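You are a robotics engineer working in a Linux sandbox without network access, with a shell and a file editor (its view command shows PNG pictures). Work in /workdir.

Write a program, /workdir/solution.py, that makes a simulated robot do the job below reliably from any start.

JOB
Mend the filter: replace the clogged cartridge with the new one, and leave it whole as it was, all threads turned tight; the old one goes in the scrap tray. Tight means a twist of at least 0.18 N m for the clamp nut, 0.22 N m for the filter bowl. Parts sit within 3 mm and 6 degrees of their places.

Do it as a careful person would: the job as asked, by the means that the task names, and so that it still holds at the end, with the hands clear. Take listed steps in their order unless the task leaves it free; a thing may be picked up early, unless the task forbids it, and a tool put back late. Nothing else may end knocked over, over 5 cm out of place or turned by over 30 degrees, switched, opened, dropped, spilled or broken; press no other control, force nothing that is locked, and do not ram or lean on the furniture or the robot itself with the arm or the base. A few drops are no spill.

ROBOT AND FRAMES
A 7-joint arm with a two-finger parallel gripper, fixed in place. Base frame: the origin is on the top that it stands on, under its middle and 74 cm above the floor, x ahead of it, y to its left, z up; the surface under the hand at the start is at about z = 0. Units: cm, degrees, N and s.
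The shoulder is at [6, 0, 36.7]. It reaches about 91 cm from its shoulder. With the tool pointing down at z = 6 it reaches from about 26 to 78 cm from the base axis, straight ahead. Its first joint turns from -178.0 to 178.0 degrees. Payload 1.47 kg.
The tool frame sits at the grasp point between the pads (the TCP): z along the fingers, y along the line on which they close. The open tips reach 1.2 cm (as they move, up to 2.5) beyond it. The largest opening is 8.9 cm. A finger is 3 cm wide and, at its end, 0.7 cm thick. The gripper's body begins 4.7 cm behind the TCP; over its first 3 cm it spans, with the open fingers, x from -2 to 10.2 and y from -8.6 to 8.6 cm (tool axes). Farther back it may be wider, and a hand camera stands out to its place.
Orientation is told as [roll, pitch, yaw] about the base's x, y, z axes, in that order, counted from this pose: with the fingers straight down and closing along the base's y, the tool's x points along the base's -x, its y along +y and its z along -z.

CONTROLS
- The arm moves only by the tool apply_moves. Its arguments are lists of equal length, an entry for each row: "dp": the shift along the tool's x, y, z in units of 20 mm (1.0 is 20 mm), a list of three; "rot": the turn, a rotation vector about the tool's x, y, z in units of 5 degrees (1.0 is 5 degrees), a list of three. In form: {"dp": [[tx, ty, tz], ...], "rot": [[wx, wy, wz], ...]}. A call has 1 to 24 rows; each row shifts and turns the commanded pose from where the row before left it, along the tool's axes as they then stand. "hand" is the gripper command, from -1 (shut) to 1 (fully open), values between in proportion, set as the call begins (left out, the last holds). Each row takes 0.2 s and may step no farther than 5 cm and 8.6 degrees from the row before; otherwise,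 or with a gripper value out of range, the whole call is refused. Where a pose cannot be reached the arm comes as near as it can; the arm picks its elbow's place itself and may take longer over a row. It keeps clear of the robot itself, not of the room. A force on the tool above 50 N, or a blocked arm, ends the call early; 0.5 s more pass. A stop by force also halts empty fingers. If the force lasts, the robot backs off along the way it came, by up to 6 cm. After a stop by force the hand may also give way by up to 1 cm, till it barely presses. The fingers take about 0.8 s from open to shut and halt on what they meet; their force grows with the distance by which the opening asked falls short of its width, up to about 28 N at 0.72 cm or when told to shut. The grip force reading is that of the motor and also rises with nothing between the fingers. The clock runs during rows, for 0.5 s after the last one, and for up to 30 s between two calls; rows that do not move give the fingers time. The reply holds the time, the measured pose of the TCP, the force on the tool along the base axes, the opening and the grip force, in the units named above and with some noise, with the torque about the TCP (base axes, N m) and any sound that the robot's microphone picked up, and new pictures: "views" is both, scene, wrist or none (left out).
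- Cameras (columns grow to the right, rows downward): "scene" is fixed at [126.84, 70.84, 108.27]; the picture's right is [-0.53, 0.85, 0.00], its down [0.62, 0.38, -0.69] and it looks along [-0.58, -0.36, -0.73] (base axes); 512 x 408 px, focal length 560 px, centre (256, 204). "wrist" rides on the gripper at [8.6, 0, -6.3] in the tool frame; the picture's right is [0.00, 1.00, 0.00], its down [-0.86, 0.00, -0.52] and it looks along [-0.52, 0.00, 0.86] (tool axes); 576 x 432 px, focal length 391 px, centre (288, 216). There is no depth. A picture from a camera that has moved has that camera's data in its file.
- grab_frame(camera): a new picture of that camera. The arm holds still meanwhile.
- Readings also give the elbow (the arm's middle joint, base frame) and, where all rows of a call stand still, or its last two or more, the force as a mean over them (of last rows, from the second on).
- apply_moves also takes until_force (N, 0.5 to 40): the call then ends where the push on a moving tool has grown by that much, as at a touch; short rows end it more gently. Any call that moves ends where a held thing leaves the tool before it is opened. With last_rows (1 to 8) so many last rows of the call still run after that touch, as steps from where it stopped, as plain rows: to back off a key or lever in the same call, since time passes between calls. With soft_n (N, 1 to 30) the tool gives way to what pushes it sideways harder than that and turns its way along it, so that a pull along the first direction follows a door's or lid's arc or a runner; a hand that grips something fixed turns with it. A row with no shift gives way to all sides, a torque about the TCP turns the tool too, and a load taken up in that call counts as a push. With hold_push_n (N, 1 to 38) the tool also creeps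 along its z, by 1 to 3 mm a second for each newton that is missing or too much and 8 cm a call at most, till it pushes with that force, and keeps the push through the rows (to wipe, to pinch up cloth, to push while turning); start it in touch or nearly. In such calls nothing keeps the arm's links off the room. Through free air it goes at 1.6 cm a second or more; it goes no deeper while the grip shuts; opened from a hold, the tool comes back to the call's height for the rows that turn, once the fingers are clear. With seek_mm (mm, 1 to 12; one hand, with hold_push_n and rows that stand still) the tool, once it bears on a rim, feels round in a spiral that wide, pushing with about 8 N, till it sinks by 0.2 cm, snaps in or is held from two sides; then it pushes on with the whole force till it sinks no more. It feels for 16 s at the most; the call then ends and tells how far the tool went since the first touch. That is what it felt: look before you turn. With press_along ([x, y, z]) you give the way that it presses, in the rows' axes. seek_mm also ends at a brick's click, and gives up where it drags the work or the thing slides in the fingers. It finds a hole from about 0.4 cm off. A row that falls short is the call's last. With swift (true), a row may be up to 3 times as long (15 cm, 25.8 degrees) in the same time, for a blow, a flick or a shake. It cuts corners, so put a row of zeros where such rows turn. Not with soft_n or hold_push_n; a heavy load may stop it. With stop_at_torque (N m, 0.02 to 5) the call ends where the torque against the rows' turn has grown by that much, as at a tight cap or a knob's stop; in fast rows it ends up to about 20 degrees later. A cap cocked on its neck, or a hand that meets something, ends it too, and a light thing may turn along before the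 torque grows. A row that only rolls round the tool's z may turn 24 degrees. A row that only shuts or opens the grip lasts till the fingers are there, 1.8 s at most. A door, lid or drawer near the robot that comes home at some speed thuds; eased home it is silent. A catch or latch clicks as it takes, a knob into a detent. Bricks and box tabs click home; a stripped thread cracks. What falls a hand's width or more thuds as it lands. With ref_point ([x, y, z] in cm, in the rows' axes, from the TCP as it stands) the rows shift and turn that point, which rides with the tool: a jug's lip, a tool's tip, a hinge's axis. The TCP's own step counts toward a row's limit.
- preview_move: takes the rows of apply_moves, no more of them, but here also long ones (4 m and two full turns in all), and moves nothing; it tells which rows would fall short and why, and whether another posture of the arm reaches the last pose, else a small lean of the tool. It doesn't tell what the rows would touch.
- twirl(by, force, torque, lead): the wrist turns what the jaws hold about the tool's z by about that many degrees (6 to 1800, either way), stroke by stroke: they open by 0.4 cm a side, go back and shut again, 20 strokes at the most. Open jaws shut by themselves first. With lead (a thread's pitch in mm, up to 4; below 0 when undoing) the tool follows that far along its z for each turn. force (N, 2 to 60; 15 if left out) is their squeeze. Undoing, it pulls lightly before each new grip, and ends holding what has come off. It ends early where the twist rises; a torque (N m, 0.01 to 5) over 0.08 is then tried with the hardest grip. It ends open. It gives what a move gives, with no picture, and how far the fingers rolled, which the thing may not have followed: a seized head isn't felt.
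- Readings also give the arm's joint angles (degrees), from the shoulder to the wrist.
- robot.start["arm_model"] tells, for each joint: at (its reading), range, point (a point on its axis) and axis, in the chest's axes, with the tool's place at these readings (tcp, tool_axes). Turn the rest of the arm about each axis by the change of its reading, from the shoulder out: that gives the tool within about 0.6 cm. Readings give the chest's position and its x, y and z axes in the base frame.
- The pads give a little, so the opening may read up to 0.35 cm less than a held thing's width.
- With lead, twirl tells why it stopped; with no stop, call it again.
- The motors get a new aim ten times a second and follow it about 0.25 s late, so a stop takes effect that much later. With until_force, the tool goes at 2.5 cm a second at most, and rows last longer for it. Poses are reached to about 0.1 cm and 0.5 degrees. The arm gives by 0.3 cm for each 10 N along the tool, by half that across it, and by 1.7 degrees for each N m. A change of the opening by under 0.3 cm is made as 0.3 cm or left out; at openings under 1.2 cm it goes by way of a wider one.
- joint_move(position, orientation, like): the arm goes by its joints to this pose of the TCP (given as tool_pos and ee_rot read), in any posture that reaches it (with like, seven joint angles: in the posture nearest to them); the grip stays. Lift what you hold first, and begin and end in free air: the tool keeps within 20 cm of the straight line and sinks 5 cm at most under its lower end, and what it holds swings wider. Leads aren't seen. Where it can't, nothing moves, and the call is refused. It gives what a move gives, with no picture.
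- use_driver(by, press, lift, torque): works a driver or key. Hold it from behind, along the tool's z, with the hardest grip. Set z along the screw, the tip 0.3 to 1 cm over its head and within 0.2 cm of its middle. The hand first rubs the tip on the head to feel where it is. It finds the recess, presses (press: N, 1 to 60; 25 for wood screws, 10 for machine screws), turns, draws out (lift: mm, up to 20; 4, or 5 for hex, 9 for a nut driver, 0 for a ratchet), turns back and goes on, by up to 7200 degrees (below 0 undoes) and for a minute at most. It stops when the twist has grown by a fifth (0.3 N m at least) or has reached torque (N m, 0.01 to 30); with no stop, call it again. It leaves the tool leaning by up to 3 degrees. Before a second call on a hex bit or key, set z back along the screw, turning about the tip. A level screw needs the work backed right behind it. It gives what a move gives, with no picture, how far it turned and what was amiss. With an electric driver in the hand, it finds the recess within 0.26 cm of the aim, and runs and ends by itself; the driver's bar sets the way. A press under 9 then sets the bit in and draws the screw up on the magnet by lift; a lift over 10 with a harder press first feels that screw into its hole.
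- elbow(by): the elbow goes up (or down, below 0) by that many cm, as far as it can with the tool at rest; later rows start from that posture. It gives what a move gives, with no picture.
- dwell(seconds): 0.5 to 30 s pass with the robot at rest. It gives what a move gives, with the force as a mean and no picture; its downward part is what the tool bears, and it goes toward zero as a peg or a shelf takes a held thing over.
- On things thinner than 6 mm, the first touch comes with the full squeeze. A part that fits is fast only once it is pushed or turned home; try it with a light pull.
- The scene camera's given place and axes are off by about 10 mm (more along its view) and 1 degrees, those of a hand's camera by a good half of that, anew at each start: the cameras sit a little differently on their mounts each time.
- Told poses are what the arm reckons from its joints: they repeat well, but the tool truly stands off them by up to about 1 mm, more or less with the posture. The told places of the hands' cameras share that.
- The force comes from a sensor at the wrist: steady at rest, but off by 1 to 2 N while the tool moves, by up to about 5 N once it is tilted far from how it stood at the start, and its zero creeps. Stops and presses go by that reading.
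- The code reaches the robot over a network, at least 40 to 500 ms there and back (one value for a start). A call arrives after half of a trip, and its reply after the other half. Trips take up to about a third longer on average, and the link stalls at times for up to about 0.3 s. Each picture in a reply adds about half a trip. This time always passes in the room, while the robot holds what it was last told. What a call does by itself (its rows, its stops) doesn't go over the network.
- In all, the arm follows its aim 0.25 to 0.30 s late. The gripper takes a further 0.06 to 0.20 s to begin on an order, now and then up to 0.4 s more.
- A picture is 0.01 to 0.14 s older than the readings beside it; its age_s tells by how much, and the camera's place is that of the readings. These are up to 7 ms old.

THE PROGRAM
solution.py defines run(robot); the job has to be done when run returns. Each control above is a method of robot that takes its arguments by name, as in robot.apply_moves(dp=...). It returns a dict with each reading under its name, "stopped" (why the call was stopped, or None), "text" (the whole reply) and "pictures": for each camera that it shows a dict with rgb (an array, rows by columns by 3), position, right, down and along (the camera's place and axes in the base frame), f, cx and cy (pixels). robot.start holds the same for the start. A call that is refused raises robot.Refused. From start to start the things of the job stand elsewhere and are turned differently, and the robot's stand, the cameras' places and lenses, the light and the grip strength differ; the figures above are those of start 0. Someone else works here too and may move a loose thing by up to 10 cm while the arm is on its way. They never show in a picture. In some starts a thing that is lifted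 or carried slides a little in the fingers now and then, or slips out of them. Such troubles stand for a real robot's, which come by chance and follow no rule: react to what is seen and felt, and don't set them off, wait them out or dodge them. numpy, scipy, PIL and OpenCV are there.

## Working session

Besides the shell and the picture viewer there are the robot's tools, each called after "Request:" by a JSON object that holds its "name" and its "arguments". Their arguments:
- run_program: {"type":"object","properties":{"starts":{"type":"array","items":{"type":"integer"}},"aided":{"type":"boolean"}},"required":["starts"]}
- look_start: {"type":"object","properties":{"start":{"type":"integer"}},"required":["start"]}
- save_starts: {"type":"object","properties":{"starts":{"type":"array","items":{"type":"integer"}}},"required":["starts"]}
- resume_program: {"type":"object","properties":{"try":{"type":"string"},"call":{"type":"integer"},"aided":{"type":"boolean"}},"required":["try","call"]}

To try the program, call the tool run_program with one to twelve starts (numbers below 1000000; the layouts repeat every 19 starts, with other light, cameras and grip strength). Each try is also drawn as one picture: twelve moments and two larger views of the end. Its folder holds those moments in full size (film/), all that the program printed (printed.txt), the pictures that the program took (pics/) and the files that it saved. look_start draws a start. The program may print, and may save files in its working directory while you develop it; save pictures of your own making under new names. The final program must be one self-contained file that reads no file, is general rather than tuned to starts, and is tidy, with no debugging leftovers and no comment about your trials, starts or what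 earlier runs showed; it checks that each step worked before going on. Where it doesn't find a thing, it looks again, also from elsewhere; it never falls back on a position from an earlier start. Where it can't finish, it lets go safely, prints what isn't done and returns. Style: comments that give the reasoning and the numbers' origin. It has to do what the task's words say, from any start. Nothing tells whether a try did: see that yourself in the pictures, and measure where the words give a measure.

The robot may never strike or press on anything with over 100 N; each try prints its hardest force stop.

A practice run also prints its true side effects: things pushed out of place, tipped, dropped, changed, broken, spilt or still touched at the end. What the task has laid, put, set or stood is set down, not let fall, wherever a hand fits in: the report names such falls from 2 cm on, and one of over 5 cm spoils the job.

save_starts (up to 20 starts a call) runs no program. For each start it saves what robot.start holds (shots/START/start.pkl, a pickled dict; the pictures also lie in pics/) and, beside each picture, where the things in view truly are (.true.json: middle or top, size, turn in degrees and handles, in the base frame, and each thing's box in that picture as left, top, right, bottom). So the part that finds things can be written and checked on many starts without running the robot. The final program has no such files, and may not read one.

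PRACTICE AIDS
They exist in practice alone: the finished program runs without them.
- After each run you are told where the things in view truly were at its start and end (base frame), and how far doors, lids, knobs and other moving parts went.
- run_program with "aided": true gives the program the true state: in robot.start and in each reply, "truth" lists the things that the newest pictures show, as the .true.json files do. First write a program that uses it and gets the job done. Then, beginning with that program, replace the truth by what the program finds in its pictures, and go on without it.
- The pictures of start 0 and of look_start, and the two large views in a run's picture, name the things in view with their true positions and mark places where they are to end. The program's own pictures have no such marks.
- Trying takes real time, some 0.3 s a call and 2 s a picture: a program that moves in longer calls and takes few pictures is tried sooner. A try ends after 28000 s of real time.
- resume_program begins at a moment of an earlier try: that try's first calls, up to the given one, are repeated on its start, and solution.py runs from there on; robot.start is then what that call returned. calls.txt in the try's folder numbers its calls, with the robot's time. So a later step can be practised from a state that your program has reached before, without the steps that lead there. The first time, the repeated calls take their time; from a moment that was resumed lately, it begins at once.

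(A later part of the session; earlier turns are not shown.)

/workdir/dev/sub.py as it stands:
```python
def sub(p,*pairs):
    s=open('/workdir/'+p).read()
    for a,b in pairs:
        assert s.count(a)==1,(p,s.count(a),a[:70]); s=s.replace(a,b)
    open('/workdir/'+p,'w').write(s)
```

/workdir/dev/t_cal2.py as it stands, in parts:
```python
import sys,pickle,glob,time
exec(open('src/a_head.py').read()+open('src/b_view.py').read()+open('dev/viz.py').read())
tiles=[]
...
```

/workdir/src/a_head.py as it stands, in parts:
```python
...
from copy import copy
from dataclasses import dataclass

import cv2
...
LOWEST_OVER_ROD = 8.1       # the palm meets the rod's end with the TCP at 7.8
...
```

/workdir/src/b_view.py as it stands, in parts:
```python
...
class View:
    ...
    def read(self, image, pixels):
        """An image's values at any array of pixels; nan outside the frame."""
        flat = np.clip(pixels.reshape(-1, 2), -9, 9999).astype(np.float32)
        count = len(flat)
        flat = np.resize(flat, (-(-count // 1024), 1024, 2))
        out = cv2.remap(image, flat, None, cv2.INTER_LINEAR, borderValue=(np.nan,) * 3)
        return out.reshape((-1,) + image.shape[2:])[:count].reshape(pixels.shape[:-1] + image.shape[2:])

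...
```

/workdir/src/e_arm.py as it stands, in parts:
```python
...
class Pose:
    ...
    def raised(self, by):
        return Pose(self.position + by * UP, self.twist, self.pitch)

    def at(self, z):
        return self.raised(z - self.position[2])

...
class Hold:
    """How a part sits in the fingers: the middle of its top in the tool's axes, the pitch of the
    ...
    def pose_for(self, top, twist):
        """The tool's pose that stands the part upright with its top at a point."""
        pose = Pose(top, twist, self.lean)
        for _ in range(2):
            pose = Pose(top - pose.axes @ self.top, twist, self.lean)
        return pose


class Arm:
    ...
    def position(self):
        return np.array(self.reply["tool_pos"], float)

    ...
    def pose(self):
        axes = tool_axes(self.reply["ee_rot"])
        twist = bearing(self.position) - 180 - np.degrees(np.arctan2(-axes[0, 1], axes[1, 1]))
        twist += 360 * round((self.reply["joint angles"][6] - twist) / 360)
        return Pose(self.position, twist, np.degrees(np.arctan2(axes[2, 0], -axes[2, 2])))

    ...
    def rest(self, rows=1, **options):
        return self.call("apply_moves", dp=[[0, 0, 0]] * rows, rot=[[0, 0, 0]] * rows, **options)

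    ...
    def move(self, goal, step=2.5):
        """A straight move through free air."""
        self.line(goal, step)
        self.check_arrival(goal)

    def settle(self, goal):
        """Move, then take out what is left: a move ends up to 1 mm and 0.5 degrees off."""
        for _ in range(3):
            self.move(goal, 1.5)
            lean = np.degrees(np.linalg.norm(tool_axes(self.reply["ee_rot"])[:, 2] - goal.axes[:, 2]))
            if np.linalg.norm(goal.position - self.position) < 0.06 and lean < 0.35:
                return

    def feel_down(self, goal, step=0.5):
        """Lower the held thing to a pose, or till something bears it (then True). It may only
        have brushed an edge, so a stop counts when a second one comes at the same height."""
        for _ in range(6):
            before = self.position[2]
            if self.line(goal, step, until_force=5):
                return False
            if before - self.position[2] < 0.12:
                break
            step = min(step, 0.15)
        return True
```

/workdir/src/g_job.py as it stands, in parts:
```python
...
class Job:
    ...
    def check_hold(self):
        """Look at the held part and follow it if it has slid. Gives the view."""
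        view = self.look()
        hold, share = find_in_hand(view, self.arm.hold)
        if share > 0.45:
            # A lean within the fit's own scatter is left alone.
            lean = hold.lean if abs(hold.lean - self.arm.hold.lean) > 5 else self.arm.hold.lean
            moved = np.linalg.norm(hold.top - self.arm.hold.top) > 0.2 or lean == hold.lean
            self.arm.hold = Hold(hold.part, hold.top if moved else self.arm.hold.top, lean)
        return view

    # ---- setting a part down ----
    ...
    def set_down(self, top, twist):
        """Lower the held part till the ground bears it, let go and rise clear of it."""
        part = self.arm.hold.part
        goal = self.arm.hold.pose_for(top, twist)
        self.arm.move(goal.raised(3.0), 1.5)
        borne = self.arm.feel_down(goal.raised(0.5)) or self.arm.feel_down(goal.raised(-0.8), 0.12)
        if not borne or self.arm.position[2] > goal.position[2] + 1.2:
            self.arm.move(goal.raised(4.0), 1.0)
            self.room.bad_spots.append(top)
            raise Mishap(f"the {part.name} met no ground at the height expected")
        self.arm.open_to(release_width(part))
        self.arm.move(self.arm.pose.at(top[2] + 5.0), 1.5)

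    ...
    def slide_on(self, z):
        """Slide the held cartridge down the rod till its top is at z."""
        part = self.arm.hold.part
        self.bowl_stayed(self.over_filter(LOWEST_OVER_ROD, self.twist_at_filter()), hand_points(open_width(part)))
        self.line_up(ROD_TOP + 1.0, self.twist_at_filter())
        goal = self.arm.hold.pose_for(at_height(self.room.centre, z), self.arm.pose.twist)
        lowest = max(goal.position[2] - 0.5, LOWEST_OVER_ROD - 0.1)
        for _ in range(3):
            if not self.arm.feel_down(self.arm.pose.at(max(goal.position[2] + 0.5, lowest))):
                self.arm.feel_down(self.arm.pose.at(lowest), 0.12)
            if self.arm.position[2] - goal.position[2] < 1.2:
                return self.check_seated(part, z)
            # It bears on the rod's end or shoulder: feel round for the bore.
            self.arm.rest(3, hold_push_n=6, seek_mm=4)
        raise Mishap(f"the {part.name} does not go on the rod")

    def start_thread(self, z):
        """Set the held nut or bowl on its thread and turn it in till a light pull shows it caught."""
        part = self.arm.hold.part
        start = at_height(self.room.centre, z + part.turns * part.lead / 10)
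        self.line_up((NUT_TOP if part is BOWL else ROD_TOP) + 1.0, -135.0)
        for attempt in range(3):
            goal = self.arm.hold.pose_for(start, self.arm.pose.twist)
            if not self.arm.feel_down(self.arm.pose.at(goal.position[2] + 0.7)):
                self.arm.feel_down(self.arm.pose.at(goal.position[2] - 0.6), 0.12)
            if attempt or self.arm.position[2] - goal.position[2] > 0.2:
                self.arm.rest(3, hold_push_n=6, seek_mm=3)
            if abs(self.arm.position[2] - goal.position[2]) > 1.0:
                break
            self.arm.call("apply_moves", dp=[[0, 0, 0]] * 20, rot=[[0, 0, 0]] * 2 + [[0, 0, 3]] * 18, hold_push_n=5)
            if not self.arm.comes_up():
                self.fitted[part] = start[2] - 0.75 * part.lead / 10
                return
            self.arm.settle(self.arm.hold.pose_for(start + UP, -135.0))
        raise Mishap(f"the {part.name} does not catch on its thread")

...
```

```bash
cd /workdir && cat src/b_view.py src/c_cal.py
```

```text
# ---------------------------------------------------------------------------------------------
# Pictures
# ---------------------------------------------------------------------------------------------

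class Mount:
    """The wrist camera's seat on the tool: the told one, and a correction that is learnt."""

    def __init__(self, reply):
        picture, axes = reply["pictures"]["wrist"], tool_axes(reply["ee_rot"])
        self.place = axes.T @ (picture["position"] - np.array(reply["tool_pos"]))
        told = np.column_stack([picture[k] for k in ("right", "down", "along")])
        self.axes = Rotation.from_matrix(axes.T @ told).as_matrix()
        self.fix = np.zeros(6)      # shift in cm, then turn in degrees, in the tool's axes

    def pose(self, tool, axes):
        return tool + axes @ (self.place + self.fix[:3]), axes @ turn(self.fix[3:]) @ self.axes


class View:
    """One picture with its camera. Colours are kept as logarithms (lightness, red over blue,
    green over both), so that shade changes the first alone and a colour cast is an offset."""

    def __init__(self, reply, camera, mount=None):
        picture = reply["pictures"][camera]
        self.f, self.centre = picture["f"], np.array([picture["cx"], picture["cy"]]) - 0.5
        self.tool, self.tool_axes = np.array(reply["tool_pos"], float), tool_axes(reply["ee_rot"])
        self.mount = mount
        if mount:
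            self.seat()
        else:
            self.eye = np.array(picture["position"], float)
            self.axes = np.column_stack([picture[k] for k in ("right", "down", "along")])
        log = np.log(cv2.GaussianBlur(np.asarray(picture["rgb"], np.float32), (0, 0), 0.8) + 8)
        red, green, blue = log[..., 0], log[..., 1], log[..., 2]
        self.colour = np.dstack([log.mean(axis=2), red - blue, green - (red + blue) / 2])
        self.clear = np.ones(red.shape, np.float32)
        if mount:
            self.mask_fingers(reply["gripper_width"])

    def seat(self):
        self.eye, self.axes = self.mount.pose(self.tool, self.tool_axes)

    def mask_fingers(self, opening):
        """Blank out the fingers, as a little more than their 3 cm width and 2.5 cm reach."""
        for side in (-1, 1):
            corners = [(x, side * (opening / 2 + y), z) for x in (-1.8, 1.8)
                       for y, z in ((-0.25, 2.4), (1.2, 2.4), (-0.25, -3.5), (4.0, -3.5))]
            self.blank(self.tool + np.array(corners) @ self.tool_axes.T)

    def blank(self, points, margin=1):
        """Mark the picture as hidden within the hull of those points that lie before the camera."""
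        points = points[(points - self.eye) @ self.axes[:, 2] > 1.0]
        if len(points) > 2:
            hull = cv2.convexHull(self.project(points).astype(np.int32))
            cv2.fillConvexPoly(self.clear, hull, 0.0)
            cv2.polylines(self.clear, [hull], True, 0.0, margin)

    def without(self, posts):
        """A copy with upright cylinders (x, y, radius, top) blanked out."""
        other = copy(self)
        other.clear = self.clear.copy()
        for x, y, radius, top in posts:
            other.blank(np.vstack([ring(radius + 0.5), ring(radius + 0.5, top)]) + [x, y, 0])
        return other

    def project(self, points):
        local = (points - self.eye) @ self.axes
        return self.centre + self.f * local[..., :2] / np.maximum(local[..., 2:], 1e-3)

    def on_plane(self, pixels, z):
        flat = (np.asarray(pixels, float) - self.centre) / self.f
        rays = at_height(flat, 1.0) @ self.axes.T
        return self.eye + rays * (z - self.eye[2]) / np.minimum(rays[..., 2:], -1e-3)

    def read(self, image, pixels):
        """An image's values at any array of pixels; nan outside the frame."""
        flat = np.clip(pixels.reshape(-1, 2), -9, 9999).astype(np.float32)
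        count = len(flat)
        flat = np.resize(flat, (-(-count // 1024), 1024, 2))
        out = cv2.remap(image, flat, None, cv2.INTER_LINEAR, borderValue=(np.nan,) * 3)
        return out.reshape((-1,) + image.shape[2:])[:count].reshape(pixels.shape[:-1] + image.shape[2:])

    def sees(self, points):
        return self.read(self.clear, self.project(points)) > 0.5

    def colour_at(self, points):
        return self.read(self.colour, self.project(points))


# ---------------------------------------------------------------------------------------------
# Fitting a part's outline to the edges in a picture
# ---------------------------------------------------------------------------------------------

# Edges count by lightness and hue. Hue weighs more: shadows and wood grain hardly change it.
EDGE_WEIGHTS = np.array([1.0, 1.5, 2.0], np.float32)


def outline(part, top, axis, eye, n=48, sides=True):
    """Points and tangents of a part's edges as seen from the eye, with a weight for each (0 where
    it is hidden). `top` is the middle of the top face and `axis` points out of that face."""
    first = unit(np.cross(axis, [0.6, 0.8, 0.0] if abs(axis[2]) > 0.7 else UP))
    plane = np.array([first, np.cross(axis, first)])
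    out = ring(1.0, n=n)[:, :2] @ plane
    along = np.cross(axis, out)
    to_eye = eye - top
    facing = out @ to_eye > part.radius
    top_seen = to_eye @ axis > 0
    rim = top + part.radius * out
    weight = np.where(facing | top_seen, 1.0, 0.0)
    if part.fillet:
        # A rounded edge is seen where the sight line grazes it; on the near side, where there is
        # only a gleam somewhere on the rounding, its middle stands in and counts less.
        core = top + (part.radius - part.fillet) * out - part.fillet * axis
        sight = eye - core
        slope = np.arctan2(-np.sum(sight * out, axis=1), sight @ axis)
        slope = np.where(slope > 0, slope, np.minimum(-2 * slope, np.pi / 4))[:, None]
        rim = core + part.fillet * (np.cos(slope) * out + np.sin(slope) * axis)
        weight = weight * np.where(facing, 0.3, 1.0)
    points, tangents, weights = [rim], [along], [weight]
    if part.hole:
        face = top if top_seen else top - part.height * axis
        points.append(face + part.hole * out[::2])
        tangents.append(along[::2])
        weights.append(np.ones(n // 2))
    if sides:
        foot = top - part.height * axis
        points.append(foot + part.radius * out)
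        tangents.append(along)
        weights.append(np.where(facing | ((eye - foot) @ axis < 0), 0.5, 0.0))
        flat = plane @ to_eye
        spread = np.arccos(min(1.0, part.radius / max(np.linalg.norm(flat), 1e-6)))
        steps = np.linspace(0.1, 0.9, max(3, int(n * part.height / part.radius / 9)))[:, None]
        for sign in (-1, 1):
            angle = np.arctan2(flat[1], flat[0]) + sign * spread
            graze = np.array([np.cos(angle), np.sin(angle)]) @ plane
            points.append(top + part.radius * graze - steps * part.height * axis)
            tangents.append(np.tile(axis, (len(steps), 1)))
            weights.append(np.full(len(steps), 0.5 if spread > 0.3 else 0.0))
    return np.vstack(points), np.vstack(tangents), np.concatenate(weights)


def across(view, points, tangents):
    """The points' pixels and the picture's unit normals to the tangents there."""
    pixels = view.project(points)
    step = view.project(points + 0.01 * tangents) - pixels + 1e-9
    return pixels, unit(step[..., ::-1] * [1, -1])


def find_edges(view, points, tangents, reach):
    """Search up to `reach` pixels across an outline: the edges' pixels, normals and firmness."""
    pixels, normals = across(view, points, tangents)
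    offsets = np.arange(-reach - 1, reach + 1.01, 0.5)
    line = view.read(view.colour, pixels[:, None] + offsets[:, None] * normals[:, None])
    change = np.nan_to_num(np.linalg.norm((line[:, 3:] - line[:, :-3]) * EDGE_WEIGHTS, axis=2))
    offsets = offsets[:-3] + 0.75
    peak = (change[:, 1:-1] >= change[:, :-2]) & (change[:, 1:-1] > change[:, 2:])
    # Of two edges the nearer is preferred, unless the other is much the stronger.
    merit = peak * np.sqrt(change[:, 1:-1]) * np.exp(-0.7 * (offsets[1:-1] / reach) ** 2)
    rows, best = np.arange(len(points)), merit.argmax(axis=1) + 1
    before, here, after = (change[rows, best + k] for k in (-1, 0, 1))
    shift = 0.25 * (after - before) / np.maximum(2 * here - before - after, 1e-6)
    shift = offsets[best] + np.clip(shift, -0.25, 0.25)
    firm = np.clip((here - 0.03) / 0.07, 0, 1) * peak.any(axis=1)    # grain stays under 0.03
    return pixels + shift[:, None] * normals, normals, firm


def fit_outlines(sightings, start, spread, reaches, masked=True):
    """Fit numbers to the edges in one or more pictures. `sightings(numbers)` lists (view, outline)
    pairs; `spread` is how far each number may be expected to lie from `start`. Gives the numbers
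    and, for each picture, the share of the outline that lies on an edge."""
    start, spread = np.asarray(start, float), np.asarray(spread, float)
    numbers = start

    def measure(reach):
        found = []
        for view, (points, tangents, weights) in sightings(numbers):
            seen = view.sees(points) if masked else np.isfinite(view.colour_at(points)[:, 0])
            found.append((*find_edges(view, points, tangents, reach), weights * seen))
        return found

    def gaps(values):
        return [np.sum((view.project(shape[0]) - pixels) * normals, axis=1)
                for (view, shape), (pixels, normals, _, _) in zip(sightings(values), edges)]

    for reach in reaches:
        edges = measure(reach)
        trust = np.concatenate([firm * weights for _, _, firm, weights in edges])
        for _ in range(2):      # reweighting, so that stray edges lose their pull
            gap = np.concatenate(gaps(numbers))
            pull = np.sqrt(trust / (1 + (gap / (0.35 * reach)) ** 2))
            numbers = least_squares(
                lambda v: np.concatenate([pull * np.concatenate(gaps(v)), (v - start) / spread]),
                numbers, method="lm", max_nfev=3 * (len(start) + 1), x_scale=spread).x
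    edges = measure(2.5)
    shares = [np.sum(weights * firm * (np.abs(gap) < 1.5)) / max(weights.sum(), 12.0)
              for gap, (_, _, firm, weights) in zip(gaps(numbers), edges)]
    return numbers, shares


def edge_map(view, part, z, centre, half, sides=True):
    """How well an upright part with its top at z fits at each point of a grid (0 to 1)."""
    middle = at_height(centre, z)
    per_pixel = np.linalg.norm(view.eye - middle) / view.f
    step = max(1.5 * per_pixel, half / 45)
    places = at_height(grid(centre, half, step), z)
    points, tangents, weights = outline(part, middle, UP, view.eye, n=28, sides=sides)
    points, tangents, weights = points[weights > 0], tangents[weights > 0], weights[weights > 0]
    blur = 0.45 * step / per_pixel
    soft = cv2.GaussianBlur(view.colour, (0, 0), blur) * EDGE_WEIGHTS
    pixels, normals = across(view, places[..., None, :] + (points - middle), tangents)

    def change(direction):
        span = (1 + blur) * direction
        return np.linalg.norm(view.read(soft, pixels + span) - view.read(soft, pixels - span), axis=-1)

    # An edge counts only as far as it runs along the outline.
    strength = np.nan_to_num(np.maximum(change(normals) - change(normals[..., ::-1] * [1, -1]), 0))
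    seen = (view.read(view.clear, pixels) > 0.5) * weights
    score = np.sum(seen * strength / (strength + 0.1), axis=-1)
    return places, score / np.maximum(seen.sum(axis=-1), 0.7 * weights.sum())


def peaks(score, count, apart):
    """Indices of the highest local maxima of a map, at least `apart` cells from each other."""
    best = np.argwhere((score == ndimage.maximum_filter(score, 2 * apart + 1)) & (score > 0))
    return [tuple(i) for i in sorted(best, key=lambda i: -score[tuple(i)])[:count]]


def fit_upright(view, part, top, sides=True, reaches=(4, 2.5, 2)):
    """Refine the place of an upright part whose top is at a known height."""
    xy, (share,) = fit_outlines(
        lambda v: [(view, outline(part, at_height(v, top[2]), UP, view.eye, sides=sides))],
        top[:2], (2, 2), reaches)
    return at_height(xy, top[2]), share


# ---------------------------------------------------------------------------------------------
# Finding the filter's axis, and with it the wrist camera's true seat
# ---------------------------------------------------------------------------------------------

class Calibration:
    """The filter is fixed, so its top must come out at one place however the hand is turned or
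    raised. That gives both the place and the camera's seat, which is told only to about 6 mm
    (more along the view) and 0.6 degrees."""

    SPREAD = np.array([0.6, 0.6, 1.0, 0.6, 0.6, 0.6, 10.0, 10.0])

    def __init__(self, mount, centre):
        self.mount, self.centre = mount, np.array(centre[:2], float)
        self.sights = []        # (view, part, height of its top, its pixel, its distance)

    def apply(self, numbers):
        self.mount.fix, self.centre = numbers[:6].copy(), numbers[6:].copy()
        for view, *_ in self.sights:
            view.seat()

    def add(self, view, part, z, half):
        """Take in a picture of a part on the filter's axis. False if the part is not in it."""
        best_top, best_share = None, 0.55
        for rise in (0.0, -0.8, 0.8):
            places, score = edge_map(view, part, z + rise, self.centre, half, sides=False)
            for index in peaks(score, 2, 3):
                top, (share,) = fit_outlines(
                    lambda v: [(view, outline(part, v, UP, view.eye, sides=False))],
                    places[index], (2, 2, 1), (4, 2.5, 2))
                if share > best_share:
                    best_top, best_share = top, share
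            if best_share > 0.8:
                break
        if best_top is None:
            return False
        self.sights.append((view, part, z, view.project(best_top), np.linalg.norm(best_top - view.eye)))
        prior = np.concatenate([np.zeros(6), self.centre])

        def misfit(numbers):
            self.apply(numbers)
            rows = [(numbers - prior) / self.SPREAD]
            for seen, thing, height, pixel, distance in self.sights:
                top = at_height(self.centre, height)
                size = seen.f * thing.radius * (1 / np.linalg.norm(top - seen.eye) - 1 / distance)
                rows.append(np.append(seen.project(top) - pixel, size) / 0.5)   # good to 0.5 px
            return np.concatenate(rows)

        start = np.concatenate([self.mount.fix, self.centre])
        self.apply(least_squares(misfit, start, loss="soft_l1", f_scale=2.0).x)
        return True

    def scatter(self):
        """How far each picture's own finding lies from the common place, in cm."""
        return np.array([np.linalg.norm(view.on_plane(pixel, z)[:2] - self.centre)
                         for view, _, z, pixel, _ in self.sights])
```

```bash
cd /workdir && cat src/d_find.py src/f_room.py; cat dev/wrap.py dev/build.sh
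```

```text
# ---------------------------------------------------------------------------------------------
# Finding things by colour and outline. Colours are taken relative to the table's wood as the
# same camera sees it, which cancels that camera's brightness and cast.
# ---------------------------------------------------------------------------------------------

def wood_colour(colours):
    """The typical colour among those that can be wood (red over blue by a good third or more)."""
    colours = colours.reshape(-1, 3)
    warm = (colours[:, 1] > 0.3) & (colours[:, 1] < 0.95) & (np.abs(colours[:, 2] - 0.07) < 0.1)
    return np.median(colours[warm], axis=0) if warm.any() else np.array([4.7, 0.6, 0.06])


def looks(kind, colours):
    """Whether colours (relative to the wood) are of a kind. Uncoloured things lie 0.35 to 0.5
    under the wood in red over blue; glare on the table takes off up to 0.25, and makes even
    black plastic as light as the wood."""
    light, warm, green = np.moveaxis(colours, -1, 0)
    plain = (warm < -0.25) & (warm > -0.75)
    return {
        "wood": lambda: (warm > -0.27) & (warm < 0.35) & (np.abs(green) < 0.1),
        "red": lambda: (green < -0.27) & (warm > -0.25),
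        "blue": lambda: warm < -0.7,
        "white": lambda: plain & (light > -0.4),
        "grey": lambda: plain & (light > -1.3) & (light < 0.7),
        "black": lambda: plain & (light < 0.2),
        "steel": lambda: (warm < -0.12) & (warm > -0.8),
        "brown": lambda: (warm > -0.15) & (green > -0.27) & (green < 0.02),
    }[kind]()


def share_of(kind, view, wood, points):
    """The share of those points that the view sees which have a kind of colour (last axis)."""
    seen = view.sees(points)
    right = looks(kind, view.colour_at(points) - wood) & seen
    return right.sum(axis=-1) / np.maximum(seen.sum(axis=-1), 0.5 * seen.shape[-1])


def filter_places(view, wood):
    """Likely places of the filter, best first: a dark foot on open table, over it a mirror body
    that shows the table's colour, and a round top at the bowl's height."""
    places = at_height(grid(ARM_AXIS, 72, 1.0), 0)
    towards = unit(at_height(view.eye - places, 0))[..., None, :]
    beside = np.cross(UP, towards)

    def arc(radius, z, half_angle):
        a = np.radians(np.linspace(-half_angle, half_angle, 11))[:, None]
        return places[..., None, :] + radius * (np.cos(a) * towards + np.sin(a) * beside) + z * UP

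    foot = view.colour_at(arc(3.7, 1.0, 100)) - wood
    score = np.mean((foot[..., 0] < -0.25) & (foot[..., 1] < -0.2), axis=-1)
    score *= share_of("wood", view, wood, arc(9.0, 0.0, 120))
    score *= 0.3 + 0.7 * share_of("wood", view, wood, arc(2.9, 8.0, 50))
    score *= 0.5 + 0.5 * share_of("steel", view, wood, places[..., None, :] + ring(1.7, BOWL_TOP, 8))
    score *= np.abs(np.linalg.norm(places[..., :2] - ARM_AXIS, axis=-1) - 47) < 25
    found = []
    for index in peaks(ndimage.gaussian_filter(score, 0.7), 4, 5):
        tops, fit = edge_map(view, BOWL, BOWL_TOP, places[index], 2.0, sides=False)
        if score[index] > 0.15:
            found.append((score[index] * fit.max(), tops.reshape(-1, 3)[fit.argmax()][:2]))
    return [place for _, place in sorted(found, key=lambda entry: -entry[0])]


def find_tray(view, wood, centre, half):
    """The tray's middle and the heading of its long side, or None: its 13 x 11 cm outline is
    slid and turned over the red in the picture, at half its height. Hidden spots don't count."""
    step = 0.25 if half < 30 else 0.5
    places = at_height(grid(centre, half, step), 1.6)
    red = looks("red", view.colour_at(places) - wood)
    votes = (np.where(red, 1.0, -1.0) * view.sees(places)).astype(np.float32)
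    box, best = grid((0, 0), 10.5, step), (0.45, None)
    for heading in np.radians(np.arange(0, 180, 4)):
        u, v = np.abs(box @ direction(heading)), np.abs(box @ direction(heading + np.pi / 2))
        inside = (u < 6.5) & (v < 5.5)
        kernel = inside - 0.3 * ((u < 8.0) & (v < 7.0) & ~inside)
        score = cv2.filter2D(votes, -1, kernel / inside.sum(), borderType=cv2.BORDER_CONSTANT)
        if score.max() > best[0]:
            best = (score.max(), (places.reshape(-1, 3)[score.argmax()][:2], heading))
    return best[1]


def find_upright(view, wood, part, centre, half, floor=0.0, ground="wood"):
    """The top of a part that stands within `half` of a centre, or None. Colour proposes places,
    the outline has to confirm them, and open ground has to lie round most of it."""
    z, r = floor + part.height, part.radius
    if view.eye[2] < z + 6:
        return None
    face = np.vstack([ring(0.5 * r, n=6), ring(0.8 * r, n=10)])
    places = at_height(grid(centre, half, r / 4), z)[..., None, :]
    score = share_of(part.colour, view, wood, places + face)
    score *= 1.1 - share_of(part.colour, view, wood, places + ring(1.6 * r, n=12))
    score = ndimage.gaussian_filter(score, 0.8)
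    guesses = [(places[i][0], 0.5 * r) for i in peaks(score, 4, 4) if score[i] > 0.3]
    best_top, best_share = None, 0.6
    for guess, slack in guesses + [(np.asarray(centre), min(half, 4.0))]:
        tops, fit = edge_map(view, part, z, guess, slack, sides=part is not BOWL)
        top, share = fit_upright(view, part, tops.reshape(-1, 3)[fit.argmax()], sides=part is not BOWL)
        coloured = share_of(part.colour, view, wood, top + face) > (0.3 if part is BOWL else 0.6)
        beyond_doubt = share > 0.88 and np.linalg.norm(top[:2] - centre[:2]) < 1.0
        if (share > best_share and view.sees(top + ring(r)).mean() > 0.6 and (coloured or beyond_doubt)
                and share_of(ground, view, wood, at_height(top, floor) + ring(r + 1.5)) > 0.3):
            best_top, best_share = top, share
            if share > 0.75:
                break
    return best_top


def find_on_rod(view, part, centre, z):
    """The top of a part on the filter's axis at about height z, or None."""
    tops, fit = edge_map(view, part, z, centre, 0.8, sides=False)
    top, (share,) = fit_outlines(lambda v: [(view, outline(part, v, UP, view.eye, sides=False))],
                                 tops.reshape(-1, 3)[fit.argmax()], (0.5, 0.5, 0.5), (4, 2.5, 2))
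    return top if share > 0.45 and np.linalg.norm(top[:2] - centre) < 0.5 else None


def find_in_hand(view, hold):
    """How the held part sits now, and how well that fits the picture. One picture can't tell a
    shift along its sight line, so only what weight and pads allow is left free: a slide straight
    down, and a turn about the pads."""
    part = hold.part
    lever = 1.4 - hold.top[2]       # from the top down to the middle of the pads
    pinch, down = hold.top - lever * hold.axis, view.tool_axes.T @ -UP

    def hold_of(v):
        top = pinch + v[0] * down + [0, v[2], 0] + lever * turn([0, -v[1], 0]) @ -UP
        return Hold(part, top, v[1], hold.slid + v[0])

    def shape(v):
        held = hold_of(v)
        return outline(part, view.tool + view.tool_axes @ held.top, view.tool_axes @ held.axis, view.eye)

    def fit(slide, lean):
        return fit_outlines(lambda v: [(view, shape(v))], (slide, hold.lean + lean, 0.0),
                            (0.5, 2.0, 0.1), (7, 4, 2.5), masked=False)

    # Much of the outline stays on some edge when the part slides, so slides are always tried,
    # back to the first hold too. A longer one has to fit better to be believed.
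    best, (share,) = fit(0.0, 0.0)
    for lean in (0, -8, 8):
        for slide in np.arange(-hold.slid, 1.9, 0.3):
            numbers, (other,) = fit(slide, lean)
            if other - 0.08 * abs(numbers[0]) > share - 0.08 * abs(best[0]) + 0.01:
                best, share = numbers, other
        if share > 0.6:
            break
    return hold_of(best * [1, 1, 0]), share


# ---------------------------------------------------------------------------------------------
# What stands where, and how the hand keeps clear of it
# ---------------------------------------------------------------------------------------------

def hand_points(opening, hold=None):
    """Points on the underside of the hand and of what it holds, in the tool's axes."""
    fingers = [(x, side * (opening / 2 + y), z) for side in (-1, 1) for x in (-1.3, 1.3)
               for y, z in ((0.0, 2.3), (0.8, 2.3), (2.2, -1.2))]
    body = [(x, y, -4.7) for x in (-2.5, 2.5) for y in (-8.6, -6, -3, 0, 3, 6, 8.6)]
    body += [(x, y, -4.7) for x in (5.0, 7.6, 10.2) for y in (-3, 0, 3)]
    body += [(-4.0, y, -7.7) for y in (-4, 0, 4)]
    points = np.array(fingers + body)
    if hold:
        rim = ring(hold.part.radius, n=8) @ turn([0, -hold.lean, 0]).T + hold.top
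        points = np.vstack([points, rim, rim - hold.part.height * hold.axis])
    return points


class Room:
    """A map of the table in 0.5 cm cells, and the places of the known things on it."""

    CELL, HALF = 0.5, 100.0
    TALL = 27.0     # what isn't known is taken to be as high as the leaflet
    STAND = np.array([[-16.0, -16.0], [15.0, 22.0]])    # corners of the robot's own plate
    STAND_TOP = 10.5

    def __init__(self, centre):
        self.centre = centre            # the filter's axis
        self.tops = {}                  # loose parts: the middle of the top, where last seen
        self.tray = None                # middle and heading
        self.bad_spots = []             # where a part could not be set down
        self.cells = at_height(grid(ARM_AXIS, self.HALF, self.CELL), 0)
        self.low = np.zeros(self.cells.shape[:2], bool)
        self.littered = np.zeros_like(self.low)         # last seen with something unknown on it
        self.votes = np.zeros(self.cells.shape[:2])     # above 0: table rather than floor
        self.to_tall = self.to_litter = None

    def index(self, points):
        ij = np.rint((np.asarray(points)[..., :2] - ARM_AXIS + self.HALF) / self.CELL).astype(int)
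        ij = np.clip(ij, 0, len(self.cells) - 1)
        return ij[..., 1], ij[..., 0]

    def away_from(self, point):
        return np.linalg.norm(self.cells[..., :2] - point[:2], axis=-1)

    def posts(self, skip=()):
        """The known things as upright cylinders (x, y, radius, top): the filter's foot with its
        two ports, its bowl or stack, the loose parts, and the tray in four quarters."""
        posts = [(*top[:2], part.radius, top[2]) for part, top in self.tops.items() if part not in skip]
        if FILTER not in skip:
            posts += [(*self.centre, FILTER.radius, FILTER.height), (*self.centre, BOWL.radius, BOWL_TOP)]
        if self.tray and TRAY not in skip:
            middle, heading = self.tray
            posts += [(*(middle + u * direction(heading) + v * direction(heading + np.pi / 2)), 4.0, TRAY.height)
                      for u in (-3.25, 3.25) for v in (-2.75, 2.75)]
        return np.reshape(posts, (-1, 4))

    def stand_distance(self, points):
        xy = np.asarray(points)[..., :2]
        return np.linalg.norm(xy - np.clip(xy, *self.STAND), axis=-1)

    def take_in(self, view, wood):
        """Where a sight line ends on wood or on the tray, nothing tall stands. The floor is wood
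        too, but less yellow and, with its planks, more finely patterned than the table."""
        pixels = view.project(self.cells)
        in_view = view.sees(self.cells) & (self.away_from(view.eye) < 2.2 * view.eye[2])
        seen = in_view & view.without(self.posts()).sees(self.cells)
        colours = view.read(view.colour, pixels) - wood
        wooden = looks("wood", colours) & seen
        self.low |= wooden | (looks("red", colours) & seen)
        self.littered[in_view] = (seen & ~wooden)[in_view]
        self.to_tall = self.to_litter = None
        near = wooden & (self.away_from(self.centre) < 17)
        if near.sum() > 200 and view.eye[2] > 35:
            light = view.colour[..., 0]
            fine = np.abs(cv2.GaussianBlur(light, (0, 0), 0.6) - cv2.GaussianBlur(light, (0, 0), 1.8))
            fine = view.read(cv2.GaussianBlur(np.minimum(fine, 0.03), (0, 0), 4), pixels)
            yellow = colours[..., 2] - 0.15 * colours[..., 1]       # glare lowers both alike
            floor = fine / np.median(fine[near]) - 1 - (yellow - np.median(yellow[near])) / 0.025
            self.votes[seen] += np.where(wooden, np.clip(1.2 - floor, -1, 1), -1)[seen]

    def known_ground(self):
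        covered = np.zeros_like(self.low)
        for x, y, radius, _ in self.posts():
            covered |= self.away_from(np.array([x, y])) < radius + 2.5
        return covered

    def tall_distance(self, points):
        if self.to_tall is None:
            self.low |= self.known_ground()
            tall = ndimage.binary_opening(~self.low, iterations=3)
            self.to_tall = (ndimage.distance_transform_edt(~tall) - ndimage.distance_transform_edt(tall)) * self.CELL
        return self.to_tall[self.index(points)]

    def litter_distance(self, points):
        """To the nearest thing, 2 cm wide or more, that isn't where anything is known to be."""
        if self.to_litter is None:
            litter = ndimage.binary_opening(self.littered, np.ones((4, 4)))
            self.to_litter = ndimage.distance_transform_edt(~litter) * self.CELL
        return self.to_litter[self.index(points)]

    def gaps(self, points, posts):
        """For each point and obstacle: the distance across, and the height over its top."""
        beside = np.linalg.norm(points[:, None, :2] - posts[:, :2], axis=-1) - posts[:, 2]
        others = [self.tall_distance(points), self.stand_distance(points), self.litter_distance(points)]
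        return (np.column_stack([beside, *others]),
                points[:, 2:] - np.append(posts[:, 3], [self.TALL, self.STAND_TOP, NEW.height]))

    def clearance(self, pose, shape, skip=()):
        return np.maximum(*self.gaps(pose.position + shape @ pose.axes.T, self.posts(skip))).min()

    def bowl_gap(self, pose, shape):
        """The distance from the parked bowl to those parts of the hand that are lower than it."""
        points = pose.position + shape @ pose.axes.T
        if BOWL not in self.tops:
            return np.inf
        low = points[points[:, 2] < self.tops[BOWL][2] + 1.0]
        return np.linalg.norm(low[:, :2] - self.tops[BOWL][:2], axis=1).min(initial=np.inf) - BOWL.radius

    def safe_height(self, pose, shape, margin=2.5):
        """The lowest TCP height here that leaves a margin to everything. Loose things may have
        been moved unseen: a low one may be anywhere, the bowl anywhere within 10 cm."""
        points, posts = pose.position + shape @ pose.axes.T, self.posts()
        if BOWL in self.tops:
            posts = np.vstack([posts, (*self.tops[BOWL][:2], BOWL.radius + STRAY - margin, self.tops[BOWL][2])])
        beside, over = self.gaps(points, posts)
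        lowest = min(points[:, 2].min() - 1.5, over[beside < margin + 0.5].min(initial=np.inf))
        return pose.position[2] + margin - lowest

    def way(self, start, goal, shape):
        """Rows from one pose to another: up, round the arm's axis just high enough, and down."""
        swing = bearing(goal.position) - bearing(start.position)
        radii = distance_out(start.position), distance_out(goal.position)
        turning = abs(goal.twist - start.twist - swing) + abs(goal.pitch - start.pitch)
        count = int(max(np.radians(abs(swing)) * max(radii) + abs(radii[1] - radii[0]), turning / 3)) + 2
        track = np.linspace([bearing(start.position), radii[0], start.position[2], start.twist, start.pitch],
                            [bearing(goal.position), radii[1], goal.position[2], goal.twist, goal.pitch], count)

        def pose_of(row):
            return Pose(at_height(ARM_AXIS + row[1] * direction(np.radians(row[0])), row[2]), *row[3:])

        ends = track[[0, -1]].copy()
        needed = [self.safe_height(pose_of(row), shape) for row in track]
        track[:, 2] = np.maximum(track[:, 2], ndimage.maximum_filter1d(needed, 7))
        track = np.vstack([ends[0], track, ends[1]])
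        # Rows of equal effort: 3 cm or 7 degrees of the hand's own turn each.
        steps = np.diff(track, axis=0)
        length = np.linalg.norm(np.diff([pose_of(row).position for row in track], axis=0), axis=1)
        effort = np.maximum(length / 3, (np.abs(steps[:, 3] - steps[:, 0]) + np.abs(steps[:, 4])) / 7)
        effort = np.concatenate([[0], np.cumsum(effort + 1e-6)])
        marks = np.linspace(0, effort[-1], int(np.ceil(effort[-1])) + 1)[1:]
        rows = np.column_stack([np.interp(marks, effort, column) for column in track.T])
        return [pose_of(row).within_reach() for row in rows]

    def best_twist(self, pose_for, shape, now, skip=()):
        """The pose, of those that `pose_for(twist)` gives, with room for the hand (4 cm is enough),
        a wide berth for the bowl, little turning, and the last joint well inside its range."""
        def cost(twist):
            pose = pose_for(twist)
            berth = 0.0 if BOWL in skip else min(self.bowl_gap(pose, shape), STRAY + 2)
            return (-min(self.clearance(pose, shape, skip), 4.0) - 0.2 * berth
                    + abs(twist - now) / 300 + abs(twist) / 200)
        return pose_for(min(np.arange(-120.0, 121.0, 15.0), key=cost))

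    def parking_place(self, part):
        """The bare spot near the filter that best meets the distances the hand needs."""
        bare = (ndimage.gaussian_filter(self.votes, 2.0) > 0.1) | self.known_ground()
        regions, _ = ndimage.label(ndimage.binary_opening(bare, iterations=4))
        table = regions == regions[self.index(self.centre)]
        to_edge = ndimage.distance_transform_edt(table) * self.CELL - part.radius
        to_filter, out = self.away_from(self.centre), distance_out(self.cells)
        # The hand's body is 8.6 cm to each side and passes over all but the bowl and the stack.
        slack = [to_edge - 5.0, self.tall_distance(self.cells) - 9.0, self.stand_distance(self.cells) - 12.0,
                 self.litter_distance(self.cells) - 6.5, to_filter - (15.0 if part is BOWL else 13.0),
                 out - 28, 66 - out]
        slack += [self.away_from(spot) - 6.0 for spot in self.bad_spots]
        # A toppled bowl rolls off, so it and the low things are kept 22 cm apart where there is room.
        berth = np.full(out.shape, 22.0)
        for other, place in [*self.tops.items(), (TRAY, self.tray[0])]:
            if other is not part:
                apart = self.away_from(place)
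                slack.append(apart - (14.0 if BOWL in (part, other) or other is TRAY else 8.5))
                berth = np.minimum(berth, apart) if BOWL in (part, other) else berth
        merit = np.minimum(np.min(slack, axis=0), 1.5) + 0.25 * berth - 0.08 * to_filter + 0.05 * np.minimum(to_edge, 11)
        merit[to_edge < 2.5] = -np.inf
        if not np.isfinite(merit.max()):
            raise CannotFinish("no bare spot was seen on the table")
        return self.cells.reshape(-1, 3)[merit.argmax()][:2]


# ======================= development logging (not part of the final file) =======================
import pickle as _pk, functools as _ft, traceback as _tb
_LOG = []; _TXT = []; _N = [0]; _D = [0]
def _f(v):
    if isinstance(v, (np.ndarray, list, tuple)):
        if len(v) > 8 and not isinstance(v, tuple): return '[..%d]' % len(v)
        return '[' + ' '.join(_f(a) for a in v) + ']'
    if isinstance(v, (float, np.floating)): return '%.2f' % v
    if isinstance(v, Part): return v.name.split()[0 if 'cart' in v.name else -1]
    if isinstance(v, Pose): return 'P(%s %.0f %.0f)' % (_f(v.position), v.twist, v.pitch)
    if isinstance(v, Hold): return 'H(%s %s %.1f)' % (_f(v.part), _f(v.top), v.lean)
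    if isinstance(v, View): return 'V'
    if isinstance(v, (Job, Room, Calibration, Arm)): return ''
    return str(v)
def _say(s): _TXT.append('  ' * _D[0] + s)
class _Proxy:
    def __init__(s, r): s._r = r; s.start = r.start; s.Refused = r.Refused; s._keep(r.start, 'start', {})
    def _keep(s, o, name, kw):
        d = {k: v for k, v in o.items() if k != 'pictures'}
        d['pictures'] = {c: {k: v for k, v in p.items() if k != 'rgb'} for c, p in (o.get('pictures') or {}).items()}
        d['n'] = _N[0]; d['name'] = name; d['kw'] = kw; d['hold'] = bool(_JOB) and _JOB[0].arm.hold and (_JOB[0].arm.hold.part.name, _JOB[0].arm.hold.top, _JOB[0].arm.hold.lean)
        d['fix'] = bool(_JOB) and _JOB[0].mount.fix.copy(); _LOG.append(d)
    def __getattr__(s, name):
        def call(**kw):
            _N[0] += 1
            o = getattr(s._r, name)(**kw); s._keep(o, name, kw)
            if 'tool_pos' in o:
                k = {a: b for a, b in kw.items() if a not in ('dp', 'rot', 'like')}
                extra = [l for l in o['text'].split('\n') if l.startswith(('heard', 'fingers rolled', 'the tool went'))]
                _say('#%d %s%s %s t%.0f p%s r%s J7 %.0f w%.2f g%.0f F%s %s %s' % (_N[0], '' if name == 'apply_moves' else name, len(kw.get('dp', [])) or '', ' '.join('%s=%s' % (a, _f(b)) for a, b in k.items()), o['time'], _f(o['tool_pos']), _f(o['ee_rot'][:2]), o['joint angles'][6], o['gripper_width'], o['grasp_force'], _f(o['contact_force']) + ' M%.2f' % o['wrist_torque'][2], 'STOP ' + o['stopped'][:70] if o['stopped'] else '', ' '.join(extra)))
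                if o.get('pictures') and 'truth' in o:
                    R = tool_axes(o['ee_rot']); h = _JOB[0].arm.hold
                    for t in o['truth']:
                        if 'centre' in t and t['name'] not in ('leaflet',) and (np.linalg.norm(np.array(t['centre'][:2]) - o['tool_pos'][:2]) < 3 or t.get('tilt', 0) > 3):
                            _say('   T %s c%s tilt %s z%s inhand %s' % (t['name'].split()[0], _f(t['centre']), t.get('tilt'), _f(t['foot_top_z']), _f(R.T @ (np.array(t['centre']) + UP * t['size'][2] / 2 - o['tool_pos']))))
            return o
        return call
def _trace(fn, name, deep=True):
    @_ft.wraps(fn)
    def g(*a, **k):
        if deep: _say('>%s %s' % (name, ' '.join(_f(x) for x in a))); _D[0] += 1
        try: r = fn(*a, **k)
        except Exception as e:
            _say('!! %s %r' % (name, e)); raise
        finally:
            if deep: _D[0] -= 1
        if not deep: _say('=%s(%s) %s' % (name, ' '.join(_f(x) for x in a if isinstance(x, (Part, Hold))), _f(r)))
        return r
    return g
_JOB = []
for _n in list(vars(Job)):
    if callable(getattr(Job, _n)) and _n not in ('__init__', 'look', 'shape', 'go', 'over_filter', 'twist_at_filter', 'spot', 'grip_on_filter', 'pose_to_set', 'grip_fitted', 'wind_back', 'plan_grip', 'mend', 'shift', 'check_hold', 'look_at_filter') and not _n.startswith('__'):
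        setattr(Job, _n, _trace(getattr(Job, _n), _n))
for _n in [n for n in globals() if n.startswith('find_') and n != 'find_edges']: globals()[_n] = _trace(globals()[_n], _n, False)
_add = Calibration.add
def _add2(s, *a):
    r = _add(s, *a); _say('=cal %s fix%s c%s sc%.2f' % (r, _f(s.mount.fix), _f(s.centre), s.scatter().max(initial=0))); return r
Calibration.add = _add2
_init = Job.__init__
def _init2(s, r): _init(s, r); _JOB.append(s)
Job.__init__ = _init2
_run = run
def run(robot):
    try: _run(_Proxy(robot))
    except Exception: _say(_tb.format_exc()); print(_tb.format_exc()[-400:])
    finally:
        open('trace.txt', 'w').write('\n'.join(_TXT) + '\n'); _pk.dump(_LOG, open('log.pkl', 'wb'))
#!/bin/bash
cd /workdir; cat src/*.py > solution.py; [ "$1" = final ] || cat dev/wrap.py >> solution.py; python -c "exec(open('solution.py').read())" && wc -l solution.py
```

```bash
cd /workdir && cat dev/sub.py && cat > /tmp/e1.py <<'EOF'
exec(open('dev/sub.py').read())
sub('src/a_head.py', ("from dataclasses import dataclass\n", "from dataclasses import dataclass, replace\n"))
sub('src/g_job.py',
("""        if share > 0.45:
            # A lean within the fit's own scatter is left alone.
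            lean = hold.lean if abs(hold.lean - self.arm.hold.lean) > 5 else self.arm.hold.lean
            moved = np.linalg.norm(hold.top - self.arm.hold.top) > 0.2 or lean == hold.lean
            self.arm.hold = Hold(hold.part, hold.top if moved else self.arm.hold.top, lean)
        return view
""", """        # Changes within the fit's own scatter, 5 degrees and 0.2 cm, are left alone.
        if share > 0.45 and abs(hold.lean - self.arm.hold.lean) > 5:
            self.arm.hold = hold
        elif share > 0.45 and np.linalg.norm(hold.top - self.arm.hold.top) > 0.2:
            self.arm.hold = replace(hold, lean=self.arm.hold.lean)
        return view
"""),
("""        part = self.arm.hold.part
        goal = self.arm.hold.pose_for(top, twist)
        self.arm.move(goal.raised(3.0), 1.5)
        borne = self.arm.feel_down(goal.raised(0.5)) or self.arm.feel_down(goal.raised(-0.8), 0.12)
        if not borne or self.arm.position[2] > goal.position[2] + 1.2:
""", """        part = self.arm.hold.part
        goal = self.arm.hold.pose_for(top, twist)
        self.arm.move(goal.raised(3.0), 1.5)
        if not self.arm.land(goal) or self.arm.position[2] > goal.position[2] + 1.5:
"""),
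("""        lowest = max(goal.position[2] - 0.5, LOWEST_OVER_ROD - 0.1)
        for _ in range(3):
            if not self.arm.feel_down(self.arm.pose.at(max(goal.position[2] + 0.5, lowest))):
                self.arm.feel_down(self.arm.pose.at(lowest), 0.12)
""", """        for _ in range(3):
            self.arm.land(self.arm.pose.at(goal.position[2]), LOWEST_OVER_ROD - 0.1)
"""),
("""            if not self.arm.feel_down(self.arm.pose.at(goal.position[2] + 0.7)):
                self.arm.feel_down(self.arm.pose.at(goal.position[2] - 0.6), 0.12)
            if attempt or self.arm.position[2] - goal.position[2] > 0.2:
                self.arm.rest(3, hold_push_n=6, seek_mm=3)
            if abs(self.arm.position[2] - goal.position[2]) > 1.0:
                break
""", """            if not self.arm.land(self.arm.pose.at(goal.position[2])):
                break
            if attempt or self.arm.position[2] - goal.position[2] > 0.2:
                self.arm.rest(3, hold_push_n=6, seek_mm=3)
            if self.arm.position[2] - goal.position[2] > 1.2:
                break
"""))
sub('src/e_arm.py',
("""            step = min(step, 0.15)
        return True
""", """            step = min(step, 0.15)
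        return True

    def land(self, goal, lowest=0.0):
        \"\"\"Lower the held part till it is borne (then True), slowly for the last 0.7 cm before the
        pose where that is due. The touch decides: a slide may have been misjudged in the picture.\"\"\"
        z = goal.position[2]
        return (self.feel_down(goal.at(max(z + 0.7, lowest)))
                or self.feel_down(goal.at(max(z - 0.8 - max(self.hold.slid, 0.0), lowest)), 0.12))
"""),
("< 0.06 and lean < 0.35", "< 0.08 and lean < 0.35"))
EOF
python /tmp/e1.py && dev/build.sh
```

```text
def sub(p,*pairs):
    s=open('/workdir/'+p).read()
    for a,b in pairs:
        assert s.count(a)==1,(p,s.count(a),a[:70]); s=s.replace(a,b)
    open('/workdir/'+p,'w').write(s)
1538 solution.py
```

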